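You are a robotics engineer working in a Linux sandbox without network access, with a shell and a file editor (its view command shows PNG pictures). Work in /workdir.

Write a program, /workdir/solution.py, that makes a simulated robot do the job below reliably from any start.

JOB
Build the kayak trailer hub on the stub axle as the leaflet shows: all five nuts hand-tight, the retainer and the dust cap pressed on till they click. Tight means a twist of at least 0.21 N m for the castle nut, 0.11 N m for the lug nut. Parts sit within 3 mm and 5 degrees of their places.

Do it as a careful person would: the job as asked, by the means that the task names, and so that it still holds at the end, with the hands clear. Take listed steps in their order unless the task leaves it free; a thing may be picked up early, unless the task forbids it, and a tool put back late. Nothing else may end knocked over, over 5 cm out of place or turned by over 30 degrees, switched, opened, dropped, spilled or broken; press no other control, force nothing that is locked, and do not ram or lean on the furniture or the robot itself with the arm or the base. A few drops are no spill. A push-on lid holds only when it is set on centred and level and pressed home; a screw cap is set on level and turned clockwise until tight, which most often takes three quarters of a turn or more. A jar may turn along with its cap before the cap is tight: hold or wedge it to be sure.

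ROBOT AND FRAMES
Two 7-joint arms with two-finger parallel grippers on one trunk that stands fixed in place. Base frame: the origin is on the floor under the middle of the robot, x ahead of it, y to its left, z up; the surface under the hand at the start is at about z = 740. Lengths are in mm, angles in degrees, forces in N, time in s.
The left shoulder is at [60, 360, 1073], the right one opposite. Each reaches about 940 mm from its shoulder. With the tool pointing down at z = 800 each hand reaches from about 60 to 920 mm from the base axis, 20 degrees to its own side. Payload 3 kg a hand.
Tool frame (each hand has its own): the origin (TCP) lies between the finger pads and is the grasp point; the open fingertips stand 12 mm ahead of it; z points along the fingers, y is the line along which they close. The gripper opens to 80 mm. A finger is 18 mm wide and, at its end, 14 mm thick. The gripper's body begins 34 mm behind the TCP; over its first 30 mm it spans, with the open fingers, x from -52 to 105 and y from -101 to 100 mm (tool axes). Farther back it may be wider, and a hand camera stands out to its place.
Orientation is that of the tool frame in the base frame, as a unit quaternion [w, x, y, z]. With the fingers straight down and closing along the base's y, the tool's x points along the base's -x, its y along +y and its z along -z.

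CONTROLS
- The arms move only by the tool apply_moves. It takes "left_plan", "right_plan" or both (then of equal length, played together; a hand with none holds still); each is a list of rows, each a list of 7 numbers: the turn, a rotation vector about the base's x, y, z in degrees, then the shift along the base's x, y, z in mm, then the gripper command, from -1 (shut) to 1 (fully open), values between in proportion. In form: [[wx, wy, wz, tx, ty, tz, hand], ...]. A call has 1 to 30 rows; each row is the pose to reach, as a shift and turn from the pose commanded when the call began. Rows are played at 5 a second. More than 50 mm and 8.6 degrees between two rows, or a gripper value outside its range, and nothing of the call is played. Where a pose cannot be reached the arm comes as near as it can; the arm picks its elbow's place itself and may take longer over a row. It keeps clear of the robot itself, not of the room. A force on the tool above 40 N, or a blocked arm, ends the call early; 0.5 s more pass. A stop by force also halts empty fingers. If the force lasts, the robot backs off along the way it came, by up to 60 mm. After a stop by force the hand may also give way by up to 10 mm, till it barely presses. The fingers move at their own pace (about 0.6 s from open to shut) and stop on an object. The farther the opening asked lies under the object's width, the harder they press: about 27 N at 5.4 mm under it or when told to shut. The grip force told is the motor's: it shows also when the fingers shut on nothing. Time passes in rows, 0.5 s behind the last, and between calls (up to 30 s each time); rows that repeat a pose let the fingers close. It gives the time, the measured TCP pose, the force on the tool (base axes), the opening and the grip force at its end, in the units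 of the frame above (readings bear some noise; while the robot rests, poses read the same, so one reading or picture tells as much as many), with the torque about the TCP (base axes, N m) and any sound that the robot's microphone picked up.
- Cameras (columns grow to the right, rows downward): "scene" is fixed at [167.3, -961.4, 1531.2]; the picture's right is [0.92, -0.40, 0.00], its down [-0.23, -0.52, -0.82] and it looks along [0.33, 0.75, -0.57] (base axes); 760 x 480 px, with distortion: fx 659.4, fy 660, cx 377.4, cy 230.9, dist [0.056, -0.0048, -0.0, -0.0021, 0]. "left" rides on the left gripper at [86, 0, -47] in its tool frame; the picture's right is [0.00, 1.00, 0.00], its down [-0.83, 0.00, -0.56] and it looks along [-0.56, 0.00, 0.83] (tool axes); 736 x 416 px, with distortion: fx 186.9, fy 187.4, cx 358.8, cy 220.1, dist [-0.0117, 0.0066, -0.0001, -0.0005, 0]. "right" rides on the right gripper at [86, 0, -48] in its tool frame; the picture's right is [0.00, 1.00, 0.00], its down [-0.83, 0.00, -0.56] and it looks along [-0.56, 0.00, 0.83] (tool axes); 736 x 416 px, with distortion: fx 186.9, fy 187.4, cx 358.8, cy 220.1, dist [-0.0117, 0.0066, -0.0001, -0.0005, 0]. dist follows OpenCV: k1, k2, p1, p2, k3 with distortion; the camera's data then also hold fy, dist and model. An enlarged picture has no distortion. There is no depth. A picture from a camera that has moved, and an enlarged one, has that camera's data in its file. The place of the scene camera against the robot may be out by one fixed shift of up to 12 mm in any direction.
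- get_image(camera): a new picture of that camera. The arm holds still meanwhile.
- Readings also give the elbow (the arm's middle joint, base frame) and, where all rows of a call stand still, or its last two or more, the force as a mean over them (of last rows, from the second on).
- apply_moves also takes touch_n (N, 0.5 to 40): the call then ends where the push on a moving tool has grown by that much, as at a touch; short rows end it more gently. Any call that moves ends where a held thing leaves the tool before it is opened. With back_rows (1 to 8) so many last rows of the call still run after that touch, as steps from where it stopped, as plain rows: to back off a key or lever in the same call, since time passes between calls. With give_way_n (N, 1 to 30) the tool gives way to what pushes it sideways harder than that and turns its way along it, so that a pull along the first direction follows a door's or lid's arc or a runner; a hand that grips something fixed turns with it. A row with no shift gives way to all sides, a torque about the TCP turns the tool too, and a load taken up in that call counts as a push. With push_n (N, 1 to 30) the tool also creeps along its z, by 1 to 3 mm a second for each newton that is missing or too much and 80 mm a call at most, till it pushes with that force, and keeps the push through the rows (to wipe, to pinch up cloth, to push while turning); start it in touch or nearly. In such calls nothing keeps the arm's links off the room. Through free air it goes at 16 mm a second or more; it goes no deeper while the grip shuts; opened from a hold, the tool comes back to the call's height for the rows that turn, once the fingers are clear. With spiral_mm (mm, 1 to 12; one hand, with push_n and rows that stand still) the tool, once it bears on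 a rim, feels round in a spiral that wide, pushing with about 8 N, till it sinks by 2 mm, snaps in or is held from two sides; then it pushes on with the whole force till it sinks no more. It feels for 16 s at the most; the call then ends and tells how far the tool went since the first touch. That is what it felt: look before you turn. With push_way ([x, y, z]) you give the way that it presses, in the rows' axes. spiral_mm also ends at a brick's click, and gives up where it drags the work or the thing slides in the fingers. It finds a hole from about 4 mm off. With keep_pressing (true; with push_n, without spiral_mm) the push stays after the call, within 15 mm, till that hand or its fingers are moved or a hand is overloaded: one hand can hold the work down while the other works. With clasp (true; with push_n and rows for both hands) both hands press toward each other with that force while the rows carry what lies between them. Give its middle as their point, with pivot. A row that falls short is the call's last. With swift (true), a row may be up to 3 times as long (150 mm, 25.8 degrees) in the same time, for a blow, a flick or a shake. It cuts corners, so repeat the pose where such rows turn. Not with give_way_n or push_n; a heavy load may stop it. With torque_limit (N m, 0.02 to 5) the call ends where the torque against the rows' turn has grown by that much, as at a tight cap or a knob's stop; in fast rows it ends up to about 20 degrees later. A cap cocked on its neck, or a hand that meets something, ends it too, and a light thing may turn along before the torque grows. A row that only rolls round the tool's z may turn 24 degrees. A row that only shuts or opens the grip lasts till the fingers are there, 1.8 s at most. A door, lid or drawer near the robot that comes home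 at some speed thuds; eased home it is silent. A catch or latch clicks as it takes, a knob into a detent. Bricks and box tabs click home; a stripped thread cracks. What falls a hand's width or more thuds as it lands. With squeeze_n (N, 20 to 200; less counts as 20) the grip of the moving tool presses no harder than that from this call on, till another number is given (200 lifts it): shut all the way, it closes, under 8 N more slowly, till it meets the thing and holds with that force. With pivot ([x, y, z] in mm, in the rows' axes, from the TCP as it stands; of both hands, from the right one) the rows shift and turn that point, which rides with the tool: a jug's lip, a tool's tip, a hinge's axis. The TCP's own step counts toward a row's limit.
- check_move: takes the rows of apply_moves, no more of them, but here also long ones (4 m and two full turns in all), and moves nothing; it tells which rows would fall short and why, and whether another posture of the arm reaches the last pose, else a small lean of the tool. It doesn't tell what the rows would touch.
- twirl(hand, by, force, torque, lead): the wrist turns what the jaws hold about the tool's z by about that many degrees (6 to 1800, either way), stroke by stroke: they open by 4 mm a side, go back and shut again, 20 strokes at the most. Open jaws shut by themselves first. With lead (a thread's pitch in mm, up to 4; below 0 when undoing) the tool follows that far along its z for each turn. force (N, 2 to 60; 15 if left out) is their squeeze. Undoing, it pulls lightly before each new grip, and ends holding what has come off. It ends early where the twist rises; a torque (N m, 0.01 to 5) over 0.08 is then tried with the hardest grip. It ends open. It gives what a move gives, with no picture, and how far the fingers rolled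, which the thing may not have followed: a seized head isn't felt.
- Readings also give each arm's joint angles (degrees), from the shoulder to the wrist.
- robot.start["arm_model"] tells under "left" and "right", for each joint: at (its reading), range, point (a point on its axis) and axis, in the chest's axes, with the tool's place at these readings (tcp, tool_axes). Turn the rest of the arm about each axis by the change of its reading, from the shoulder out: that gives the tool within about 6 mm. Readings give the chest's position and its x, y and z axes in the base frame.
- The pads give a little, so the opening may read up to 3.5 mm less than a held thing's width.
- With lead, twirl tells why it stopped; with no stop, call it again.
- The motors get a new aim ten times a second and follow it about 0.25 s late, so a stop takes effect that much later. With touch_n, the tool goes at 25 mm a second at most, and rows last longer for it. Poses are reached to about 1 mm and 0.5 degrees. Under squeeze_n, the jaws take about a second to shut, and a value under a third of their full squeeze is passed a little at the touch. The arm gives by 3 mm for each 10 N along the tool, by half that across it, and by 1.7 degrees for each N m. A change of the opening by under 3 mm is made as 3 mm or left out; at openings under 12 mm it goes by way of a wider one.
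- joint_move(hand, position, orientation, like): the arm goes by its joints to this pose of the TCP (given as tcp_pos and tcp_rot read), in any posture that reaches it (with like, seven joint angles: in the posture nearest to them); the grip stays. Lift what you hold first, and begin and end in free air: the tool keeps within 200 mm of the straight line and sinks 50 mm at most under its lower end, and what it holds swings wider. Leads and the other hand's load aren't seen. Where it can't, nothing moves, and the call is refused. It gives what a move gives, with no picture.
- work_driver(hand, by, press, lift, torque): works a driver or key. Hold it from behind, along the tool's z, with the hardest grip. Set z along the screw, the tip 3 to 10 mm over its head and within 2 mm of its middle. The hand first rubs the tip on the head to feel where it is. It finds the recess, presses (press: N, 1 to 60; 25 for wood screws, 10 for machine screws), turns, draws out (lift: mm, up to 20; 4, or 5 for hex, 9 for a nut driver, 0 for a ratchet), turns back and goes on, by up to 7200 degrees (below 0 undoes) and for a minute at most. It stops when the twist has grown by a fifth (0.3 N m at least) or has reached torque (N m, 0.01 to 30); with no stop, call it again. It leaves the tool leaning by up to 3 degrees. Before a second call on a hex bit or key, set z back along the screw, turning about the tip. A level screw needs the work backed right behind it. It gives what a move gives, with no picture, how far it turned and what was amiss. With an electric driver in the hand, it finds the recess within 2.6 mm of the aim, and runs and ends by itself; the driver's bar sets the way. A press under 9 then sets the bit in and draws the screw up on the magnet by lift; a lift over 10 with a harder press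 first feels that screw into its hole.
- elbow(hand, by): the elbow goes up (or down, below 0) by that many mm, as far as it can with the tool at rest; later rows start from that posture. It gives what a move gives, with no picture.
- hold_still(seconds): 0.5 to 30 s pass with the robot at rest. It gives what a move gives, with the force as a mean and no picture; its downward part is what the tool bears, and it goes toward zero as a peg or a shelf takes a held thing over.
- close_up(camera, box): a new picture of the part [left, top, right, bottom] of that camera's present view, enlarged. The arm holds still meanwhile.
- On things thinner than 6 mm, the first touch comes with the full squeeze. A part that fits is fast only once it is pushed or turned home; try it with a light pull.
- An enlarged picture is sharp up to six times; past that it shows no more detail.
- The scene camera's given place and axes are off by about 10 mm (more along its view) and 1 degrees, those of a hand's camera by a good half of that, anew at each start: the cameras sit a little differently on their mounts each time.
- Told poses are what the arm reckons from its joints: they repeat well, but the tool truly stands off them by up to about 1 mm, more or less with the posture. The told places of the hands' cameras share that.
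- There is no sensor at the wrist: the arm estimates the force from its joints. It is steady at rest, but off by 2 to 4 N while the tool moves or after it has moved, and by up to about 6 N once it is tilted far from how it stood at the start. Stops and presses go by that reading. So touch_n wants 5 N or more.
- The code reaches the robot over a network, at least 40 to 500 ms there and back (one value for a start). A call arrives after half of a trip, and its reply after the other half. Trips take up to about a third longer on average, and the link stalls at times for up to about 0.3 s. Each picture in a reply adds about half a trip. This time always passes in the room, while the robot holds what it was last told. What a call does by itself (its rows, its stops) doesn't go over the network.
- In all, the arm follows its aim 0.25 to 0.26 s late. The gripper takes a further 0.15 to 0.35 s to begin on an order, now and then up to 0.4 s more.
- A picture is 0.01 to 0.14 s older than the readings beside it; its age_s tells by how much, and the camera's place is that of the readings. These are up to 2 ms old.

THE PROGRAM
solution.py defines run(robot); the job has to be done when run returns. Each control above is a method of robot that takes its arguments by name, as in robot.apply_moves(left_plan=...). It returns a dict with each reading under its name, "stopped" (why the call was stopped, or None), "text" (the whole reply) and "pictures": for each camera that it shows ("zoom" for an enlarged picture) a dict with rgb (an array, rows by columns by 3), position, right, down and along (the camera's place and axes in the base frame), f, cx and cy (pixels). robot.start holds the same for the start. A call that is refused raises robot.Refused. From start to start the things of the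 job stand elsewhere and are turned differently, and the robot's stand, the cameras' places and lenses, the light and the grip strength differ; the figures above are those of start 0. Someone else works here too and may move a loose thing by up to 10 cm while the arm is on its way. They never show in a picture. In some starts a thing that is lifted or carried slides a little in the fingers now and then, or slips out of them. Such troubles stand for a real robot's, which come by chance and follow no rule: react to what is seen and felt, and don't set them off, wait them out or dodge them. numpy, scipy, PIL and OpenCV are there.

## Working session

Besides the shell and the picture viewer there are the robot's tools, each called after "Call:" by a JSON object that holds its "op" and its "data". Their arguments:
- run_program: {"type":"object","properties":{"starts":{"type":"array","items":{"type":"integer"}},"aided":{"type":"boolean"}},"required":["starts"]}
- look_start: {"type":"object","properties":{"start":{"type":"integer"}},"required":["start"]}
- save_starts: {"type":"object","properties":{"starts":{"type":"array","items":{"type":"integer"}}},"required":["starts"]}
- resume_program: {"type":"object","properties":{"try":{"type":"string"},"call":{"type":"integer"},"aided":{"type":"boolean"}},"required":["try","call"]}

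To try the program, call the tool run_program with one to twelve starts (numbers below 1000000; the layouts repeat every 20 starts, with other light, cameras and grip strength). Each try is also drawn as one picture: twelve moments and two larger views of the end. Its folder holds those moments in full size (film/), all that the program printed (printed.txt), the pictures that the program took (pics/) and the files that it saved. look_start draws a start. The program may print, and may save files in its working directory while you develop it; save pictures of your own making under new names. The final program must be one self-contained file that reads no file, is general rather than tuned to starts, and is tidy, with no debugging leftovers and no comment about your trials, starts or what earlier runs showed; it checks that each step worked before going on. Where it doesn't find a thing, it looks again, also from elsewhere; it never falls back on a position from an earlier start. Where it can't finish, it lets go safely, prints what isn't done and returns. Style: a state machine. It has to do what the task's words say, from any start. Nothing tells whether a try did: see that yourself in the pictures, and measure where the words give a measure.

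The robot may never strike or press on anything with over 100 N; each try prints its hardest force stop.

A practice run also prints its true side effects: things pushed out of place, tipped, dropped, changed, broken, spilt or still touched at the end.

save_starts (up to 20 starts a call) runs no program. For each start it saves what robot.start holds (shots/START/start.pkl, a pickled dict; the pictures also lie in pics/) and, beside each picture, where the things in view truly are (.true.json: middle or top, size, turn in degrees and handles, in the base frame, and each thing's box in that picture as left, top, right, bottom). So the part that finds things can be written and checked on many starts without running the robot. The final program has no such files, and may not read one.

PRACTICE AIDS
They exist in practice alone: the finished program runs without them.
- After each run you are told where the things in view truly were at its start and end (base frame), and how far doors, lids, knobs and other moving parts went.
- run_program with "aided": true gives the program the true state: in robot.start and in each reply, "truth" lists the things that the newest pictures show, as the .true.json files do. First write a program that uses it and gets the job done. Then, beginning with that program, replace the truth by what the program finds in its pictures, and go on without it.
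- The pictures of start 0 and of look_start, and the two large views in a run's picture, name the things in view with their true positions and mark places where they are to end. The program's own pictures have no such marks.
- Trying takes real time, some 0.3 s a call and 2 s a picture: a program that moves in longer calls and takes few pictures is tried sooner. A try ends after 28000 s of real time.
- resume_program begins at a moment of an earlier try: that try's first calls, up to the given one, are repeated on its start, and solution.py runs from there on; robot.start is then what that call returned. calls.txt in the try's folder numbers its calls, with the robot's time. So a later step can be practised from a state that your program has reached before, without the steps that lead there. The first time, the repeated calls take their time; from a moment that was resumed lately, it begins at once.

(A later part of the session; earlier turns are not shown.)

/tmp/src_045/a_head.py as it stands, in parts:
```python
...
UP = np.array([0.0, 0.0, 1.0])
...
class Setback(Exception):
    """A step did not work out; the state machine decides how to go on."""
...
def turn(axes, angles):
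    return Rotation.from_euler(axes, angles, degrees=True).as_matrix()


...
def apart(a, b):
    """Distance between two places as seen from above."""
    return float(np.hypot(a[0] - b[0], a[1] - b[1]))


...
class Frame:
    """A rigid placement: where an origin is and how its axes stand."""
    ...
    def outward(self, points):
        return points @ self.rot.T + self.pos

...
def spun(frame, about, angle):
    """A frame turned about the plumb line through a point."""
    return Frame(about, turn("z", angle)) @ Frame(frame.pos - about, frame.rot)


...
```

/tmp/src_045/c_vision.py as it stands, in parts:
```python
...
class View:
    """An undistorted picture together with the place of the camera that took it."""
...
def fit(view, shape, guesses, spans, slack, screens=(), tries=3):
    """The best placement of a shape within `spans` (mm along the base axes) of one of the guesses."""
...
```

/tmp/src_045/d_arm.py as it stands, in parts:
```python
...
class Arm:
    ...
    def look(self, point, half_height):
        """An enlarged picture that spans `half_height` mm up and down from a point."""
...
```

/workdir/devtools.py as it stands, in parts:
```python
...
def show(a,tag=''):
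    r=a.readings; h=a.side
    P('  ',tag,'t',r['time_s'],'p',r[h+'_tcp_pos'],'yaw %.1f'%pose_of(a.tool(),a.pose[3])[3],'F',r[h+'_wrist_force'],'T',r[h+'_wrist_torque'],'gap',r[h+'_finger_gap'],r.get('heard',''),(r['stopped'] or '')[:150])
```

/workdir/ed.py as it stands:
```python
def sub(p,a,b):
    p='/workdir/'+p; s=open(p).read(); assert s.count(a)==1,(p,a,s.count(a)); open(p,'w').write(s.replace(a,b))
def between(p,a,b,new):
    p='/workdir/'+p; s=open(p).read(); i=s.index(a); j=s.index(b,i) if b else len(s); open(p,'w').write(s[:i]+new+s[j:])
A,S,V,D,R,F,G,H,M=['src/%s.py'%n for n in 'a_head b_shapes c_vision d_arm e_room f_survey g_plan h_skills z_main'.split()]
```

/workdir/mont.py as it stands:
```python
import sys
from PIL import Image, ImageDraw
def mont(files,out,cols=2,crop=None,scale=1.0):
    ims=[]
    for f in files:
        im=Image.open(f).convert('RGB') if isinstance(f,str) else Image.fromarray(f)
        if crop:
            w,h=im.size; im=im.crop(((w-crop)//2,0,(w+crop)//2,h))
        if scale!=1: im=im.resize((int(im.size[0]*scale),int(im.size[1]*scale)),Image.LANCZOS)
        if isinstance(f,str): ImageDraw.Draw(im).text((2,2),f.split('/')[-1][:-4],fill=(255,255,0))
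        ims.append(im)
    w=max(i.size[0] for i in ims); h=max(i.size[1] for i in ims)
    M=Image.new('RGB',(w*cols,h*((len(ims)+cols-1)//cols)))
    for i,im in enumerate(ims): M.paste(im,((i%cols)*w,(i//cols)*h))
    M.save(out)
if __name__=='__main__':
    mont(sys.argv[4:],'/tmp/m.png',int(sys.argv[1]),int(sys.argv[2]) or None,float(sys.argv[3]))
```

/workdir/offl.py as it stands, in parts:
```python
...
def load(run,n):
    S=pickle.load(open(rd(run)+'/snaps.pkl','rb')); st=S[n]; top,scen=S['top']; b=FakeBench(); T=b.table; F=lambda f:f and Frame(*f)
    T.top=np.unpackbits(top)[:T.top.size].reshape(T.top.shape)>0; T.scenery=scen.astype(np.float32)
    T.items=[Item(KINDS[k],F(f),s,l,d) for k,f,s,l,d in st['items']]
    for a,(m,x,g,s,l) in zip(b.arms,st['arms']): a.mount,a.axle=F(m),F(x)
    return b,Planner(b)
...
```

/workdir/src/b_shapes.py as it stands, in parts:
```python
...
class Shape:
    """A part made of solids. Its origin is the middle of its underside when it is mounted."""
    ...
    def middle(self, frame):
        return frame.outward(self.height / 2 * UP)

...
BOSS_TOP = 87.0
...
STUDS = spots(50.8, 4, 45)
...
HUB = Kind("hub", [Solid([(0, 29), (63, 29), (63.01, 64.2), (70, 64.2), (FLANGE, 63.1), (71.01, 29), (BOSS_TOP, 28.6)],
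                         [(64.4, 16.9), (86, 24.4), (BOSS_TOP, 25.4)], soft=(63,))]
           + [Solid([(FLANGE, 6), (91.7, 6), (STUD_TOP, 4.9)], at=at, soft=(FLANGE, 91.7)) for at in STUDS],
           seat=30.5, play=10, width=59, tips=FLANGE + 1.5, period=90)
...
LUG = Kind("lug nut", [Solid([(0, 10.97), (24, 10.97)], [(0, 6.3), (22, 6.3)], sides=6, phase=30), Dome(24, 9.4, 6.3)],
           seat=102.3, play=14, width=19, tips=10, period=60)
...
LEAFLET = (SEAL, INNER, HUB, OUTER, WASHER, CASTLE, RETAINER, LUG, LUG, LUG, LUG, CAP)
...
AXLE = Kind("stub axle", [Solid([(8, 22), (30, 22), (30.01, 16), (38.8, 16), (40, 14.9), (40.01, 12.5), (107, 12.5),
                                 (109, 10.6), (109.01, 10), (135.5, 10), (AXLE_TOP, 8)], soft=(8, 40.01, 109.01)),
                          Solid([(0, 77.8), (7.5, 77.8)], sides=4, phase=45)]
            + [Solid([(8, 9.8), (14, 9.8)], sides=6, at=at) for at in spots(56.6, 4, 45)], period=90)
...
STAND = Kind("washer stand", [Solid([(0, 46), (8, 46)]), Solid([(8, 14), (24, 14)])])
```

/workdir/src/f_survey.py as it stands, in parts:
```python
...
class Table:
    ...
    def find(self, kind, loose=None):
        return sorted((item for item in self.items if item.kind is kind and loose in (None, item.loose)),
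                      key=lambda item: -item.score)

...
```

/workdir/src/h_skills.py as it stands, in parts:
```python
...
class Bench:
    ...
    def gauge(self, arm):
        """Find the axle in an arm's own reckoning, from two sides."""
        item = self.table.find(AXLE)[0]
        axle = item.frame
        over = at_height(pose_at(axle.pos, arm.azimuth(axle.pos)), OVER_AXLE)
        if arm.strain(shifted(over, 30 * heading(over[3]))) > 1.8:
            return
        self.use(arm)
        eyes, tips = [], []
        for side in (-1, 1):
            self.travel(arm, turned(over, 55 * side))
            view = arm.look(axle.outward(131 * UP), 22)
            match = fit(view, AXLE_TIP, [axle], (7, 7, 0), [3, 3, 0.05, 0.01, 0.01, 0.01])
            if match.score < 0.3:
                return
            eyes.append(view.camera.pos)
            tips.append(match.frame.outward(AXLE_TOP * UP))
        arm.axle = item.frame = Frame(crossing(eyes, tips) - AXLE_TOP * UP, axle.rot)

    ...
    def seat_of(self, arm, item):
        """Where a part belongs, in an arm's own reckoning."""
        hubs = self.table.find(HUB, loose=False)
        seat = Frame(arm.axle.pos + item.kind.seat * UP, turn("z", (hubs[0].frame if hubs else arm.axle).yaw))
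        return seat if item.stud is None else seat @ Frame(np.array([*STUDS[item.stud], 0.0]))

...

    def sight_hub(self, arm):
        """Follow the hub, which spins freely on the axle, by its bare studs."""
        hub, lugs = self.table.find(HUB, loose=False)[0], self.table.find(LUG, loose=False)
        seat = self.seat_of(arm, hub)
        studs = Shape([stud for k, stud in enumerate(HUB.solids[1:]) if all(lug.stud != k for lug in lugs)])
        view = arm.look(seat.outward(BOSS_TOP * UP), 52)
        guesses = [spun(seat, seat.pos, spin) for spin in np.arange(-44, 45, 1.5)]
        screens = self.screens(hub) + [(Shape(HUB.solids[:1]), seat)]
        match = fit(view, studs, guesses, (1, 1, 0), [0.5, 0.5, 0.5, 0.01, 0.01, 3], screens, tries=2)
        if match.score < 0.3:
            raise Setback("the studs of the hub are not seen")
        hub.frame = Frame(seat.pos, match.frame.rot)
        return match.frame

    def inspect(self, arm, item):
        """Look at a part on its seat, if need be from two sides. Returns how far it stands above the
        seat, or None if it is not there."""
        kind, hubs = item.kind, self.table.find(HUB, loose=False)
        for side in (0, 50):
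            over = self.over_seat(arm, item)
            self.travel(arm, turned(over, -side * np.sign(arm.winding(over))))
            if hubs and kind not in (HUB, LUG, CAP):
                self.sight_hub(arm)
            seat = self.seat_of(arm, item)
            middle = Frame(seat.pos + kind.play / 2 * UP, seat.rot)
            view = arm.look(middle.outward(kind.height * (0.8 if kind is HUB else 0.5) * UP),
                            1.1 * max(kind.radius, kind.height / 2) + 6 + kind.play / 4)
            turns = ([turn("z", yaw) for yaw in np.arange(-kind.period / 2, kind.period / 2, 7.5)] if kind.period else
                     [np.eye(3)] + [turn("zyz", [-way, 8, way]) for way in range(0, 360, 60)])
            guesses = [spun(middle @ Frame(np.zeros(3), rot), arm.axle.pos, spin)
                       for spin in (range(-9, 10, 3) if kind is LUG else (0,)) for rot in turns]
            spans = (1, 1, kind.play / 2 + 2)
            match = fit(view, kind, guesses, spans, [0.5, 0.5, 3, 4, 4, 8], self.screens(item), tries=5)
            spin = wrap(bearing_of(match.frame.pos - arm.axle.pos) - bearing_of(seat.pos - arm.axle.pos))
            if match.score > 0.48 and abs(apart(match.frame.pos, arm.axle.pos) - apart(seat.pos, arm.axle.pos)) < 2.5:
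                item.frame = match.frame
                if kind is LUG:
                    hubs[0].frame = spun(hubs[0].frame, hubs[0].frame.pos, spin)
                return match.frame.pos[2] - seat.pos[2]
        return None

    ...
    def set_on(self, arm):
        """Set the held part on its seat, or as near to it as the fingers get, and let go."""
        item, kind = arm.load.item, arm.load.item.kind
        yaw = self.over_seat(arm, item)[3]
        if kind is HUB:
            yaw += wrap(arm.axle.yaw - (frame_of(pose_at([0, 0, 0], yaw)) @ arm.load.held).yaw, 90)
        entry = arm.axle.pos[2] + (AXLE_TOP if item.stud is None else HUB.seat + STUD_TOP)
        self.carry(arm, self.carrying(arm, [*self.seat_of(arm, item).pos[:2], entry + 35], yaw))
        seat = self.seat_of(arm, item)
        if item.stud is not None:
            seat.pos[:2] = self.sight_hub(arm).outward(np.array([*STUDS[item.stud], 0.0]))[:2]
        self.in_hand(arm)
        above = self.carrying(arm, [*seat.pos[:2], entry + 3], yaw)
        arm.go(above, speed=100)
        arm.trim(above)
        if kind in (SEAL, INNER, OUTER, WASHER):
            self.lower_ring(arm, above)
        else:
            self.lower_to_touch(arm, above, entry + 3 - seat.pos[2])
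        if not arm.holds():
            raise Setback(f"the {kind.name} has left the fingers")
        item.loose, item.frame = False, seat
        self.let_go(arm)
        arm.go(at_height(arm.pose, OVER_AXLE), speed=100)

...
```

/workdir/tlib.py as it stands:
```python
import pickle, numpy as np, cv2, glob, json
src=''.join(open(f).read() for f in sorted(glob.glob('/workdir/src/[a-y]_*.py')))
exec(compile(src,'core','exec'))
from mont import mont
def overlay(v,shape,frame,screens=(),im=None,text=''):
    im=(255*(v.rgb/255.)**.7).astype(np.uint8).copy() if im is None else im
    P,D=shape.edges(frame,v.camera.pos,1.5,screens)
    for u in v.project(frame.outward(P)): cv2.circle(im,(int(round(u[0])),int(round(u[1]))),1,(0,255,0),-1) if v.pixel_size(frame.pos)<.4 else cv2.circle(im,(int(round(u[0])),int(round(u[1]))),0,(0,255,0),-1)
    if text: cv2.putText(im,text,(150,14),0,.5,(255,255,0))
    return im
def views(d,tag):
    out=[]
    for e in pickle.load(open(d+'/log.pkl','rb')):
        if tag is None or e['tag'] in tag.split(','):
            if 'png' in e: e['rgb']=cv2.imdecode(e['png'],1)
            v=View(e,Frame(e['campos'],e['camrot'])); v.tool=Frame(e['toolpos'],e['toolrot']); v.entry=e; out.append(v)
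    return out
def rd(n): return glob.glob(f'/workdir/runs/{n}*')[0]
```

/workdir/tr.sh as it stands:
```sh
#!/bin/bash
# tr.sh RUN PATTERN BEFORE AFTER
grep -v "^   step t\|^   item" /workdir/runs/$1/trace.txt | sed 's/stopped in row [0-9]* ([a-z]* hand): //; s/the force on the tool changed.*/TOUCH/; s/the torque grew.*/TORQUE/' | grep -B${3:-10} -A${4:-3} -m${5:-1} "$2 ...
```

View /tmp/m.png

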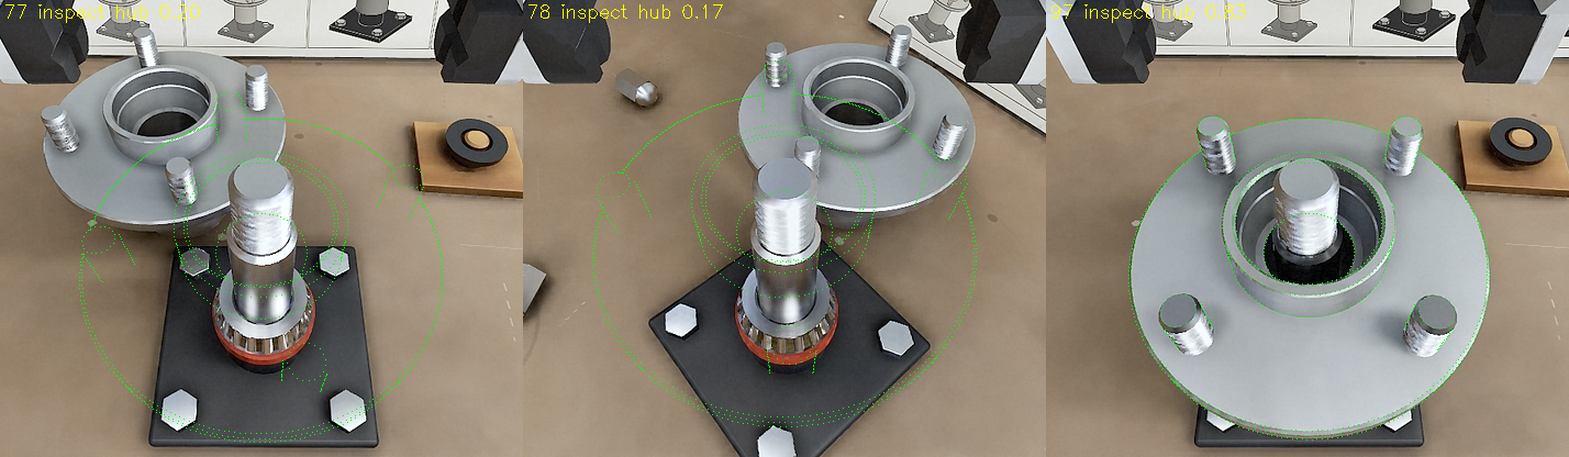

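```bash
cd /workdir && cat > /tmp/t5.py <<'E'
import sys,time; sys.path.insert(0,'/workdir')
from tlib import *
import os
CACHE='/tmp/hubviews.pkl'
if not os.path.exists(CACHE):
    out=[]
    for d in sorted(glob.glob('/workdir/runs/04[1238]_*')):
        if not os.path.exists(d+'/snaps.pkl'): continue
        S=pickle.load(open(d+'/snaps.pkl','rb')); st=[S[k] for k in S if k!='top']
        if not st: continue
        for e in pickle.load(open(d+'/log.pkl','rb')):
            if e['tag']=='inspect' and e['fits'] and e['fits'][0][0]=='hub':
                out.append((d[-11:],e,st[0]['arms'][e['side']=='right'][1]))
    pickle.dump(out,open(CACHE,'wb'))
C=pickle.load(open(CACHE,'rb'))
def run(v,axle,step,span,slack,two):
    kind=HUB; seat=Frame(axle.pos+kind.seat*UP,turn('z',axle.yaw)); middle=Frame(seat.pos+kind.play/2*UP,seat.rot)
    guesses=[middle@Frame(np.zeros(3),turn('z',yaw)) for yaw in np.arange(-45,45,step)]
    scr=[(AXLE,axle)]
    m=fit(v,kind,guesses,(span,span,7),slack,scr,tries=5)
    if two:
        m=max(m,fit(v,kind,[m.frame@Frame(np.zeros(3),turn('zyz',[-way,t,way])) for way in range(0,360,60) for t in (1.5,)]+[m.frame],(1.5,1.5,1.5),slack,scr,tries=3),key=lambda m:m.score)
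    return m,m.frame.pos[2]-seat.pos[2]
for name,e,ax in C:
    e['rgb']=cv2.imdecode(e['png'],1); v=View(e,Frame(e['campos'],e['camrot'])); axle=Frame(*ax)
    if e['fits'][0][3]>0.7 and hash(name)%4: continue
    s='%s %.2f'%(name,e['fits'][0][3])
    for a in ((2.5,1,[.5,.5,3,4,4,8],0),(2.5,2,[.5,.5,3,4,4,8],0),(2.5,3,[.5,.5,3,4,4,8],0),(2.5,2,[.5,.5,3,4,4,8],1)):
        t=time.time(); m,h=run(v,axle,*a); s+=' | %.2f h%.1f t%.1f y%.1f (%.1fs)'%(m.score,h,m.frame.tilt,m.frame.yaw,time.time()-t)
    print(s,flush=True)
E
python3 /tmp/t5.py
```

```text
041_start17 0.76 | 0.76 h1.7 t0.1 y0.1 (0.5s) | 0.76 h1.7 t0.1 y0.1 (0.6s) | 0.76 h1.7 t0.1 y0.1 (0.8s) | 0.76 h1.7 t0.1 y0.1 (0.8s)
041_start27 0.70 | 0.79 h0.5 t0.5 y-11.1 (0.5s) | 0.79 h0.5 t0.5 y-11.1 (0.6s) | 0.79 h0.5 t0.5 y-11.1 (0.8s) | 0.80 h0.3 t0.8 y-11.1 (0.8s)
041_start29 0.68 | 0.77 h-0.4 t0.0 y-5.7 (0.5s) | 0.77 h-0.4 t0.0 y-5.7 (0.6s) | 0.77 h-0.4 t0.0 y-5.7 (0.8s) | 0.77 h-0.4 t0.1 y-5.7 (0.8s)
041_start31 0.62 | 0.80 h3.6 t1.6 y2.9 (0.5s) | 0.80 h3.6 t1.6 y2.9 (0.6s) | 0.80 h3.6 t1.6 y2.9 (0.8s) | 0.83 h3.8 t1.9 y2.8 (0.8s)
042_start31 0.82 | 0.82 h4.2 t1.2 y-0.1 (0.5s) | 0.82 h4.2 t1.2 y-0.1 (0.6s) | 0.82 h4.2 t1.2 y-0.1 (0.8s) | 0.82 h4.2 t1.2 y-0.1 (0.8s)
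042_start36 0.66 | 0.71 h2.3 t0.5 y3.5 (0.5s) | 0.71 h2.3 t0.5 y3.5 (0.6s) | 0.71 h2.3 t0.5 y3.5 (0.8s) | 0.71 h2.3 t0.5 y3.5 (0.8s)
042_start38 0.79 | 0.79 h0.2 t0.7 y0.5 (0.6s) | 0.79 h0.2 t0.7 y0.5 (0.6s) | 0.79 h0.2 t0.7 y0.5 (0.8s) | 0.79 h0.3 t0.7 y0.5 (0.8s)
042_start39 0.70 | 0.79 h-0.0 t0.3 y-4.4 (0.5s) | 0.79 h-0.0 t0.3 y-4.4 (0.6s) | 0.79 h-0.0 t0.3 y-4.4 (0.8s) | 0.79 h-0.0 t0.3 y-4.4 (0.8s)
043_start42 0.80 | 0.81 h5.2 t0.2 y0.3 (0.5s) | 0.81 h5.2 t0.2 y0.3 (0.6s) | 0.81 h5.2 t0.2 y0.3 (0.8s) | 0.82 h5.1 t0.3 y0.3 (0.8s)
043_start45 0.82 | 0.82 h0.2 t1.1 y-0.5 (0.5s) | 0.82 h0.2 t1.1 y-0.5 (0.6s) | 0.82 h0.2 t1.1 y-0.5 (0.8s) | 0.82 h0.2 t1.2 y-0.5 (0.8s)
043_start46 0.70 | 0.78 h2.4 t0.6 y5.4 (0.5s) | 0.78 h2.4 t0.6 y5.4 (0.6s) | 0.78 h2.4 t0.6 y5.4 (0.8s) | 0.78 h2.4 t0.6 y5.4 (0.8s)
043_start47 0.72 | 0.81 h4.1 t0.5 y4.9 (0.5s) | 0.81 h4.1 t0.5 y4.9 (0.6s) | 0.81 h4.1 t0.5 y4.9 (0.9s) | 0.81 h4.1 t0.6 y4.9 (0.8s)
043_start53 0.69 | 0.76 h1.5 t0.7 y2.2 (0.5s) | 0.76 h1.5 t0.7 y2.2 (0.6s) | 0.76 h1.5 t0.7 y2.2 (0.8s) | 0.76 h1.6 t0.7 y2.2 (0.8s)
043_start55 0.72 | 0.82 h1.4 t0.4 y-2.3 (0.5s) | 0.82 h1.4 t0.4 y-2.3 (0.6s) | 0.82 h1.4 t0.4 y-2.3 (0.8s) | 0.83 h1.4 t0.3 y-2.2 (0.8s)
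048_start49 0.72 | 0.80 h0.3 t0.5 y10.7 (0.5s) | 0.80 h0.3 t0.5 y10.7 (0.7s) | 0.80 h0.3 t0.5 y10.7 (0.9s) | 0.80 h0.3 t0.5 y10.7 (0.8s)
048_start58 0.20 | 0.18 h-2.0 t0.1 y-30.2 (0.5s) | 0.20 h-1.0 t0.2 y-30.0 (0.7s) | 0.20 h4.6 t0.2 y25.0 (0.8s) | 0.22 h0.9 t1.7 y-29.9 (0.8s)
048_start58 0.17 | 0.15 h12.4 t0.2 y-2.9 (0.5s) | 0.16 h12.1 t0.2 y-5.6 (0.6s) | 0.18 h12.6 t0.2 y31.7 (0.8s) | 0.16 h12.1 t0.2 y-5.6 (0.8s)
048_start59 0.44 | 0.48 h-0.3 t0.7 y-5.6 (0.5s) | 0.79 h0.1 t1.6 y-5.0 (0.6s) | 0.79 h0.1 t1.6 y-5.0 (0.8s) | 0.80 h0.2 t1.8 y-5.1 (0.8s)
048_start59 0.43 | 0.56 h0.4 t1.3 y-5.3 (0.5s) | 0.78 h-0.0 t1.5 y-5.1 (0.6s) | 0.78 h-0.0 t1.5 y-5.1 (0.8s) | 0.80 h0.3 t2.0 y-5.2 (0.8s)
048_start59 0.44 | 0.47 h0.9 t1.0 y-5.4 (0.5s) | 0.79 h0.3 t1.6 y-5.0 (0.6s) | 0.79 h0.3 t1.6 y-5.0 (0.8s) | 0.81 h0.4 t1.8 y-5.1 (0.8s)
048_start59 0.41 | 0.49 h0.4 t1.1 y-5.7 (0.5s) | 0.80 h0.0 t1.6 y-5.1 (0.6s) | 0.80 h0.0 t1.6 y-5.1 (0.8s) | 0.81 h0.3 t1.9 y-5.1 (0.8s)
048_start61 0.75 | 0.75 h0.2 t0.1 y-0.1 (0.5s) | 0.75 h0.2 t0.1 y-0.1 (0.6s) | 0.75 h0.2 t0.1 y-0.1 (0.8s) | 0.75 h0.2 t0.2 y-0.1 (0.8s)
048_start62 0.78 | 0.79 h2.9 t0.2 y-0.2 (0.5s) | 0.79 h2.9 t0.2 y-0.2 (0.6s) | 0.79 h2.9 t0.2 y-0.2 (0.8s) | 0.79 h2.9 t0.2 y-0.2 (0.8s)
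048_start64 0.70 | 0.79 h5.6 t0.5 y-3.9 (0.5s) | 0.79 h5.6 t0.5 y-3.9 (0.6s) | 0.79 h5.6 t0.5 y-3.9 (0.8s) | 0.79 h5.6 t0.6 y-3.9 (0.8s)
048_start65 0.81 | 0.81 h1.7 t0.2 y0.1 (0.5s) | 0.81 h1.7 t0.2 y0.1 (0.6s) | 0.81 h1.7 t0.2 y0.1 (0.8s) | 0.81 h1.7 t0.2 y0.1 (0.8s)
```

```bash
cd /workdir && cat > /tmp/e6.py <<'E'
from ed import *
sub(H,'''            turns = ([turn("z", yaw) for yaw in np.arange(-kind.period / 2, kind.period / 2, 7.5)] if kind.period else
                     [np.eye(3)] + [turn("zyz", [-way, 8, way]) for way in range(0, 360, 60)])
''','''            step, aside = (2.5, 3) if kind is HUB else (7.5, 1)
            turns = ([turn("z", yaw) for yaw in np.arange(-kind.period / 2, kind.period / 2, step)] if kind.period else
                     [np.eye(3)] + [turn("zyz", [-way, 8, way]) for way in range(0, 360, 60)])
''')
sub(H,"spans = (1, 1, kind.play / 2 + 2)","spans = (aside, aside, kind.play / 2 + 2)")
E
grep -q "step, aside" src/h_skills.py || python3 /tmp/e6.py; cat > /tmp/t6.py <<'E'
import sys,time; sys.path.insert(0,'/workdir')
from tlib import *
for d in sorted(glob.glob('/workdir/runs/04[1238]_*')):
    if not os.path.exists(d+'/snaps.pkl') if (os:=__import__('os')) else 0: continue
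    S=pickle.load(open(d+'/snaps.pkl','rb')); st=[S[k] for k in S if k!='top']
    if not st: continue
    L=pickle.load(open(d+'/log.pkl','rb'))
    for e in L:
        if e['tag']=='sight_hub' and e['fits'][0][3]<0.62:
            nxt=L[e['n']+1]['fits'][0][0]
            e['rgb']=cv2.imdecode(e['png'],1); v=View(e,Frame(e['campos'],e['camrot'])); axle=Frame(*st[0]['arms'][e['side']=='right'][1])
            s='%s n%d %s %.2f'%(d[-11:],e['n'],nxt,e['fits'][0][3])
            if nxt!='lug nut':
                seat=Frame(axle.pos+HUB.seat*UP,e['fits'][0][2]); studs=Shape(HUB.solids[1:])
                G=[spun(seat,seat.pos,k+.7) for k in np.arange(-44,45,1.5)]
                for spans,slack in (((1,1,0),[.5,.5,.5,.01,.01,3]),((3,3,2),[.5,.5,.5,.01,.01,3]),((3,3,2),[1,1,1,1,1,3])):
                    t=time.time(); m=fit(v,studs,G,spans,slack,[(AXLE,axle),(Shape(HUB.solids[:1]),seat)],tries=2)
                    s+=' | %.2f y%.1f %s (%.1fs)'%(m.score,m.frame.yaw,(m.frame.pos-seat.pos).round(1),time.time()-t)
            print(s,flush=True)
E
python3 /tmp/t6.py
```

```text
041_start17 n143 lug nut 0.55
041_start24 n92 lug nut 0.47
041_start27 n111 lug nut 0.49
041_start28 n144 outer bearing 0.57 | 0.77 y-0.2 [0.7 0.6 0.7] (0.1s) | 0.86 y-0.3 [0.5 0.6 1. ] (0.3s) | 0.87 y-0.3 [0.3 0.4 1. ] (0.3s)
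041_start28 n188 lug nut 0.45
041_start33 n133 lug nut 0.57
041_start35 n115 lug nut 0.55
/041_start6 n95 lug nut 0.57
/041_start6 n124 lug nut 0.55
042_start25 n128 lug nut 0.60
042_start26 n117 lug nut 0.50
042_start29 n140 lug nut 0.49
042_start31 n102 lug nut 0.59
042_start34 n103 lug nut 0.52
042_start36 n105 lug nut 0.55
042_start38 n107 lug nut 0.58
042_start38 n131 lug nut 0.47
042_start39 n97 lug nut 0.58
042_start41 n191 lug nut 0.47
043_start42 n101 lug nut 0.58
043_start44 n104 lug nut 0.60
043_start46 n90 lug nut 0.55
043_start46 n102 lug nut 0.55
043_start46 n114 lug nut 0.41
043_start48 n177 lug nut 0.59
043_start48 n215 lug nut 0.58
043_start50 n99 lug nut 0.56
043_start52 n115 lug nut 0.53
043_start53 n78 outer bearing 0.52 | 0.53 y3.5 [ 1.1 -0.3  0.1] (0.1s) | 0.78 y2.6 [0.5 0.2 1.3] (0.3s) | 0.80 y2.7 [0.2 0.5 1.4] (0.3s)
043_start53 n83 washer 0.54 | 0.61 y2.5 [0.9 0.7 0.5] (0.1s) | 0.84 y2.6 [0.4 0.3 1. ] (0.3s) | 0.84 y2.7 [0.3 0.4 1.1] (0.3s)
043_start53 n91 castle nut 0.53 | 0.60 y2.6 [0.6 0.6 0.5] (0.1s) | 0.81 y2.7 [0.3 0.4 1.2] (0.3s) | 0.80 y2.7 [0.2 0.5 1.2] (0.3s)
043_start53 n137 lug nut 0.61
043_start57 n55 outer bearing 0.50 | 0.56 y0.9 [-1.  -0.2  0.2] (0.1s) | 0.81 y1.1 [-1.1 -0.3  1.5] (0.3s) | 0.87 y1.0 [-0.7 -0.3  1.4] (0.3s)
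043_start57 n102 lug nut 0.60
048_start51 n99 lug nut 0.59
048_start54 n118 lug nut 0.54
048_start56 n133 lug nut 0.59
048_start60 n123 lug nut 0.61
048_start61 n135 lug nut 0.62
048_start61 n147 lug nut 0.60
048_start62 n102 lug nut 0.59
048_start63 n118 lug nut 0.36
048_start65 n57 outer bearing 0.47 | 0.50 y-0.2 [0.4 0.2 0.1] (0.1s) | 0.85 y0.1 [-0.2 -0.1  1.8] (0.3s) | 0.85 y0.1 [-0.4 -0.1  1.9] (0.3s)
048_start65 n95 lug nut 0.59
```

```bash
cd /workdir && cat > /tmp/t7.py <<'E'
import sys,time; sys.path.insert(0,'/workdir')
from tlib import *
ims=[]
for r,n in (('048_start63',118),('043_start46',114),('041_start28',188),('042_start38',131),('042_start41',191),('041_start24',92)):
    e=pickle.load(open(rd(r)+'/log.pkl','rb'))[n]; e['rgb']=cv2.imdecode(e['png'],1); v=View(e,Frame(e['campos'],e['camrot']))
    f=Frame(*e['fits'][0][1:3]); im=overlay(v,Shape(HUB.solids[1:]),f); im=np.ascontiguousarray(im[::-1,::-1]); cv2.putText(im,'%s %.2f'%(r,e['fits'][0][3]),(3,16),0,.55,(255,255,0),1); ims.append(im)
mont(ims,'/tmp/m.png',2,None,1.0)
E
python3 /tmp/t7.py; ./tr.sh 048_start63 "fit 118 " 2 14 | cut -c1-170
```

```text
   held [ 0.85  0.1  21.4 ] [ 0.2 -0.1] gap 18.5
MOUNT call 821 t 1396.8 lug nut
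   fit 118 sight_hub Shape [498.95 -49.47 770.43] tilt 0.0 yaw -2.0 score 0.36
   fit 119 in_hand lug nut [464.89 -12.9  898.64] tilt 1.3 yaw 163.2 score 0.82
   held [ 0.92  0.16 21.16] [ 1.3 -0.1] gap 18.5
   trim [-0.1  -0.08  0.16 -0.64  0.05  0.1 ] [ 24.  14.  17. 131.  -7.  36. -87.]
   play t 1408.3 p [464.4, -12.5, 873.0] yaw 132.7 F [2.7, -1.8, 4.6] T [0.27, 0.35, 0.17] gap 18.5  TOUCH
   let go t 1409.6 p [463.7, -12.0, 872.9] yaw 132.7 F [1.6, -1.6, 3.9] T [0.27, 0.18, 0.14] gap 28.7  
SECURE call 831 t 1412.6 lug nut
   fit 120 inspect lug nut [464.75 -13.   851.5 ] tilt 0.2 yaw -17.4 score 0.79
   inspect lug nut high 9.12 off [-0.26  0.27]
      TRUE lug nut [465.0, -13.0, 866.0] yaw -17.0 tilt 0 [851.0, 881.0]
   trim [ 0.4  -0.13  0.2   0.12 -0.15 -0.06] [ 23.  16.  17. 131.  -8.  34. -86.]
   play t 1583.8 p [464.4, -12.9, 866.1] yaw 132.2 F [0.4, -3.0, 0.4] T [0.34, -0.07, 0.23] gap 18.5  TORQUE
   play t 1584.9 p [464.4, -12.7, 866.1] yaw 131.6 F [1.3, -1.4, 1.5] T [0.1, 0.0, 0.36] gap 18.5  TORQUE
   play t 1585.9 p [464.4, -12.5, 866.0] yaw 131.4 F [1.4, -2.7, 1.1] T [0.28, 0.13, 0.19] gap 18.5  TORQUE
   fit 121 inspect lug nut [464.84 -12.9  842.47] tilt 0.2 yaw -17.0 score 0.76
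```

View /tmp/m.png

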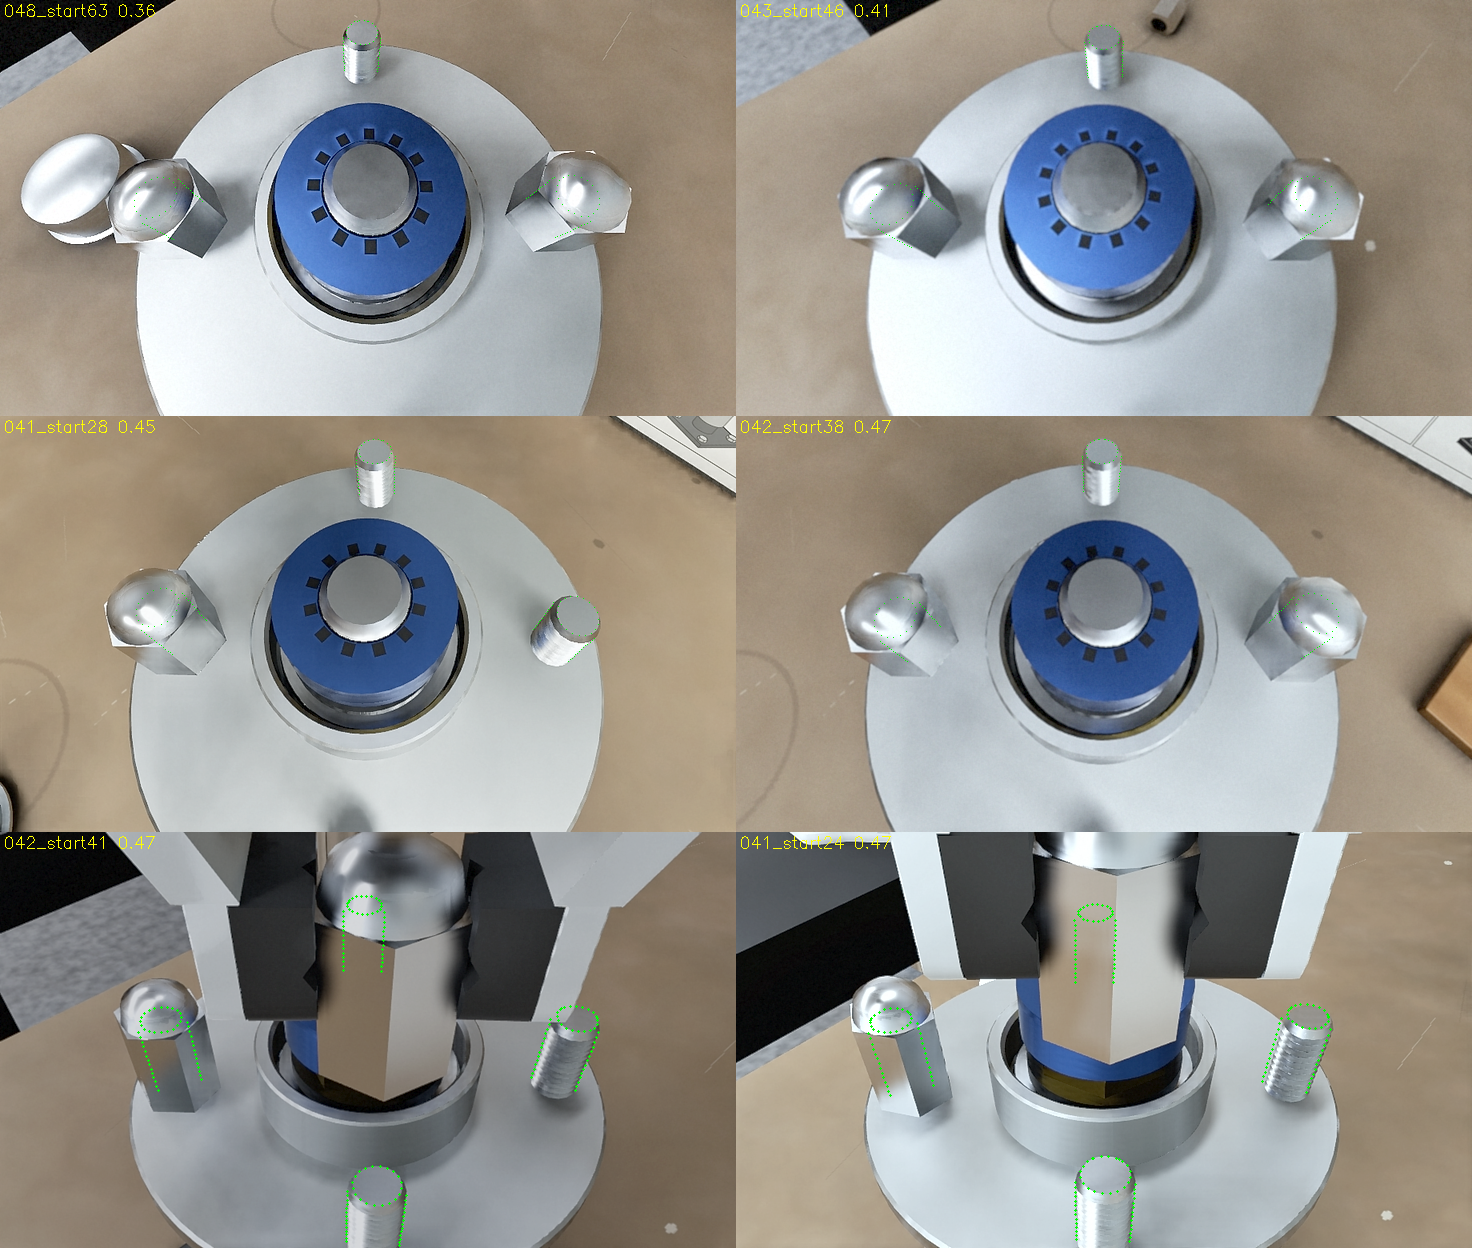

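```bash
cd /workdir && cat > /tmp/e7.py <<'E'
from ed import *
between(H,"    def sight_hub(self, arm):","        if match.score < 0.3:\n            raise Setback(\"the studs",'''    def sight_hub(self, arm, stud=None):
        """Follow the hub, which spins freely on the axle, by its bare studs. From over one `stud`, the
        opposite one does not show."""
        hub, lugs = self.table.find(HUB, loose=False)[0], self.table.find(LUG, loose=False)
        unseen = [] if stud is None else [(stud + 2) % len(STUDS)] + [lug.stud for lug in lugs]
        studs = Shape([solid for k, solid in enumerate(HUB.solids[1:]) if k not in unseen])
        seat = self.seat_of(arm, hub)
        view = arm.look(seat.outward(BOSS_TOP * UP), 52)
        guesses = [spun(seat, seat.pos, spin) for spin in np.arange(-44, 45, 1.5)]
        screens = self.screens(hub) + [(Shape(HUB.solids[:1]), seat)]
        spans = (3, 3, 2) if stud is None else (1, 1, 0)
        match = fit(view, studs, guesses, spans, [0.5, 0.5, 0.5, 0.01, 0.01, 3], screens, tries=2)
''')
sub(H,"self.sight_hub(arm).outward(","self.sight_hub(arm, item.stud).outward(")
E
python3 /tmp/e7.py; awk 'length>120' src/*.py; cat > /tmp/t8.py <<'E'
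import sys,time,os; sys.path.insert(0,'/workdir')
from tlib import *
KINDS={k.name:k for k in (*LEAFLET,AXLE,STAND)}
res=[]
for d in sorted(glob.glob('/workdir/runs/04[38]_*')):
    S=pickle.load(open(d+'/snaps.pkl','rb')); L=pickle.load(open(d+'/log.pkl','rb'))
    st=[S[k] for k in sorted(k for k in S if k!='top') if S[k]['state']=='secure' and S[k]['items'][S[k]['mounted']][0]=='lug nut']
    E=[e for e in L if e['tag']=='sight_hub' and L[e['n']+1]['tag']=='in_hand']
    if len(E)!=len(st): print(d,len(E),len(st)); continue
    for e,s in zip(E,st):
        e['rgb']=cv2.imdecode(e['png'],1); v=View(e,Frame(e['campos'],e['camrot'])); axle=Frame(*s['arms'][e['side']=='right'][1])
        stud=s['items'][s['mounted']][4]; rest=[i for k,i in enumerate(s['items']) if k!=s['mounted'] and not i[3]]
        unseen=[(stud+2)%4]+[i[4] for i in rest if i[0]=='lug nut']
        old=Frame(*e['fits'][0][1:3]); seat=Frame(axle.pos+HUB.seat*UP,old.rot)
        studs=Shape([x for k,x in enumerate(HUB.solids[1:]) if k not in unseen])
        scr=[(KINDS[i[0]],Frame(*i[1])) for i in rest if i[0]!='hub']+[(Shape(HUB.solids[:1]),seat)]
        m=fit(v,studs,[spun(seat,seat.pos,k+1.2) for k in np.arange(-44,45,1.5)],(1,1,0),[.5,.5,.5,.01,.01,3],scr,tries=2)
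        at=np.array([*STUDS[stud],0.]); res.append((round(m.score,2),round(e['fits'][0][3],2),round(apart(m.frame.outward(at),old.outward(at)),2),len(studs.solids),d[-11:],e['n']))
print(len(res)); print(sorted(res)[:6]); print(sorted(res,key=lambda r:-r[2])[:6])
E
python3 /tmp/t8.py
```

```text
/workdir/runs/043_start48 5 4
83
[(0.5, 0.55, 0.33, 3, '043_start46', 102), (0.5, 0.63, 0.98, 3, '048_start63', 97), (0.51, 0.65, 0.73, 3, '048_start51', 87), (0.52, 0.66, 0.33, 2, '048_start58', 162), (0.62, 0.71, 0.33, 2, '043_start53', 149), (0.64, 0.56, 0.28, 2, '043_start50', 99)]
[(0.5, 0.63, 0.98, 3, '048_start63', 97), (0.51, 0.65, 0.73, 3, '048_start51', 87), (0.75, 0.64, 0.57, 2, '048_start64', 94), (0.83, 0.73, 0.52, 2, '048_start49', 136), (0.78, 0.72, 0.44, 2, '043_start44', 116), (0.71, 0.67, 0.42, 2, '043_start42', 113)]
```

```bash
cd /workdir && cat > /tmp/t8.py <<'E'
import sys,time,os; sys.path.insert(0,'/workdir')
from tlib import *
KINDS={k.name:k for k in (*LEAFLET,AXLE,STAND)}
res=[]; ims=[]
for d in sorted(glob.glob('/workdir/runs/04[38]_*')):
    S=pickle.load(open(d+'/snaps.pkl','rb')); L=pickle.load(open(d+'/log.pkl','rb'))
    st=[S[k] for k in sorted(k for k in S if k!='top') if S[k]['state']=='secure' and S[k]['items'][S[k]['mounted']][0]=='lug nut']
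    E=[e for e in L if e['tag']=='sight_hub' and L[e['n']+1]['tag']=='in_hand']
    if len(E)!=len(st): continue
    for e,s in zip(E,st):
        e['rgb']=cv2.imdecode(e['png'],1); v=View(e,Frame(e['campos'],e['camrot'])); axle=Frame(*s['arms'][e['side']=='right'][1])
        stud=s['items'][s['mounted']][4]; rest=[i for k,i in enumerate(s['items']) if k!=s['mounted'] and not i[3]]
        unseen=[(stud+2)%4]+[i[4] for i in rest if i[0]=='lug nut']
        old=Frame(*e['fits'][0][1:3]); seat=Frame(axle.pos+HUB.seat*UP,old.rot)
        scr=[(KINDS[i[0]],Frame(*i[1])) for i in rest if i[0]!='hub']+[(Shape(HUB.solids[:1]),seat)]
        at=np.array([*STUDS[stud],0.]); ref=L[e['n']+2]['fits'][0][1]; row=[e['fits'][0][3],apart(old.outward(at),ref)]
        for un,spans in ((unseen,(1,1,0)),(unseen,(1,1,1)),([k for k in range(4) if k!=stud],(1,1,0))):
            studs=Shape([x for k,x in enumerate(HUB.solids[1:]) if k not in un])
            m=fit(v,studs,[spun(seat,seat.pos,k+1.2) for k in np.arange(-44,45,1.5)],spans,[.5,.5,.5,.01,.01,3],scr,tries=2)
            row+=[m.score,apart(m.frame.outward(at),ref)]
            if un is unseen and spans[2]==0 and m.score<.55: ims.append(np.ascontiguousarray(overlay(v,studs,m.frame)[::-1,::-1]))
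        res.append(row)
R=np.array(res); np.set_printoptions(precision=2,suppress=True)
print('min',R.min(0)); print('mean',R.mean(0)); print('p90',np.percentile(R,90,axis=0)); print('max',R.max(0))
mont(ims,'/tmp/m.png',2,None,1.0)
E
python3 /tmp/t8.py
```

```text
min [0.36 0.08 0.5  0.08 0.56 0.07 0.61 0.06]
mean [0.73 0.55 0.82 0.59 0.81 0.65 0.84 0.6 ]
p90 [0.92 0.88 0.93 0.95 0.94 1.22 0.94 1.01]
max [0.98 1.22 0.99 1.3  0.99 1.93 0.99 1.25]
```

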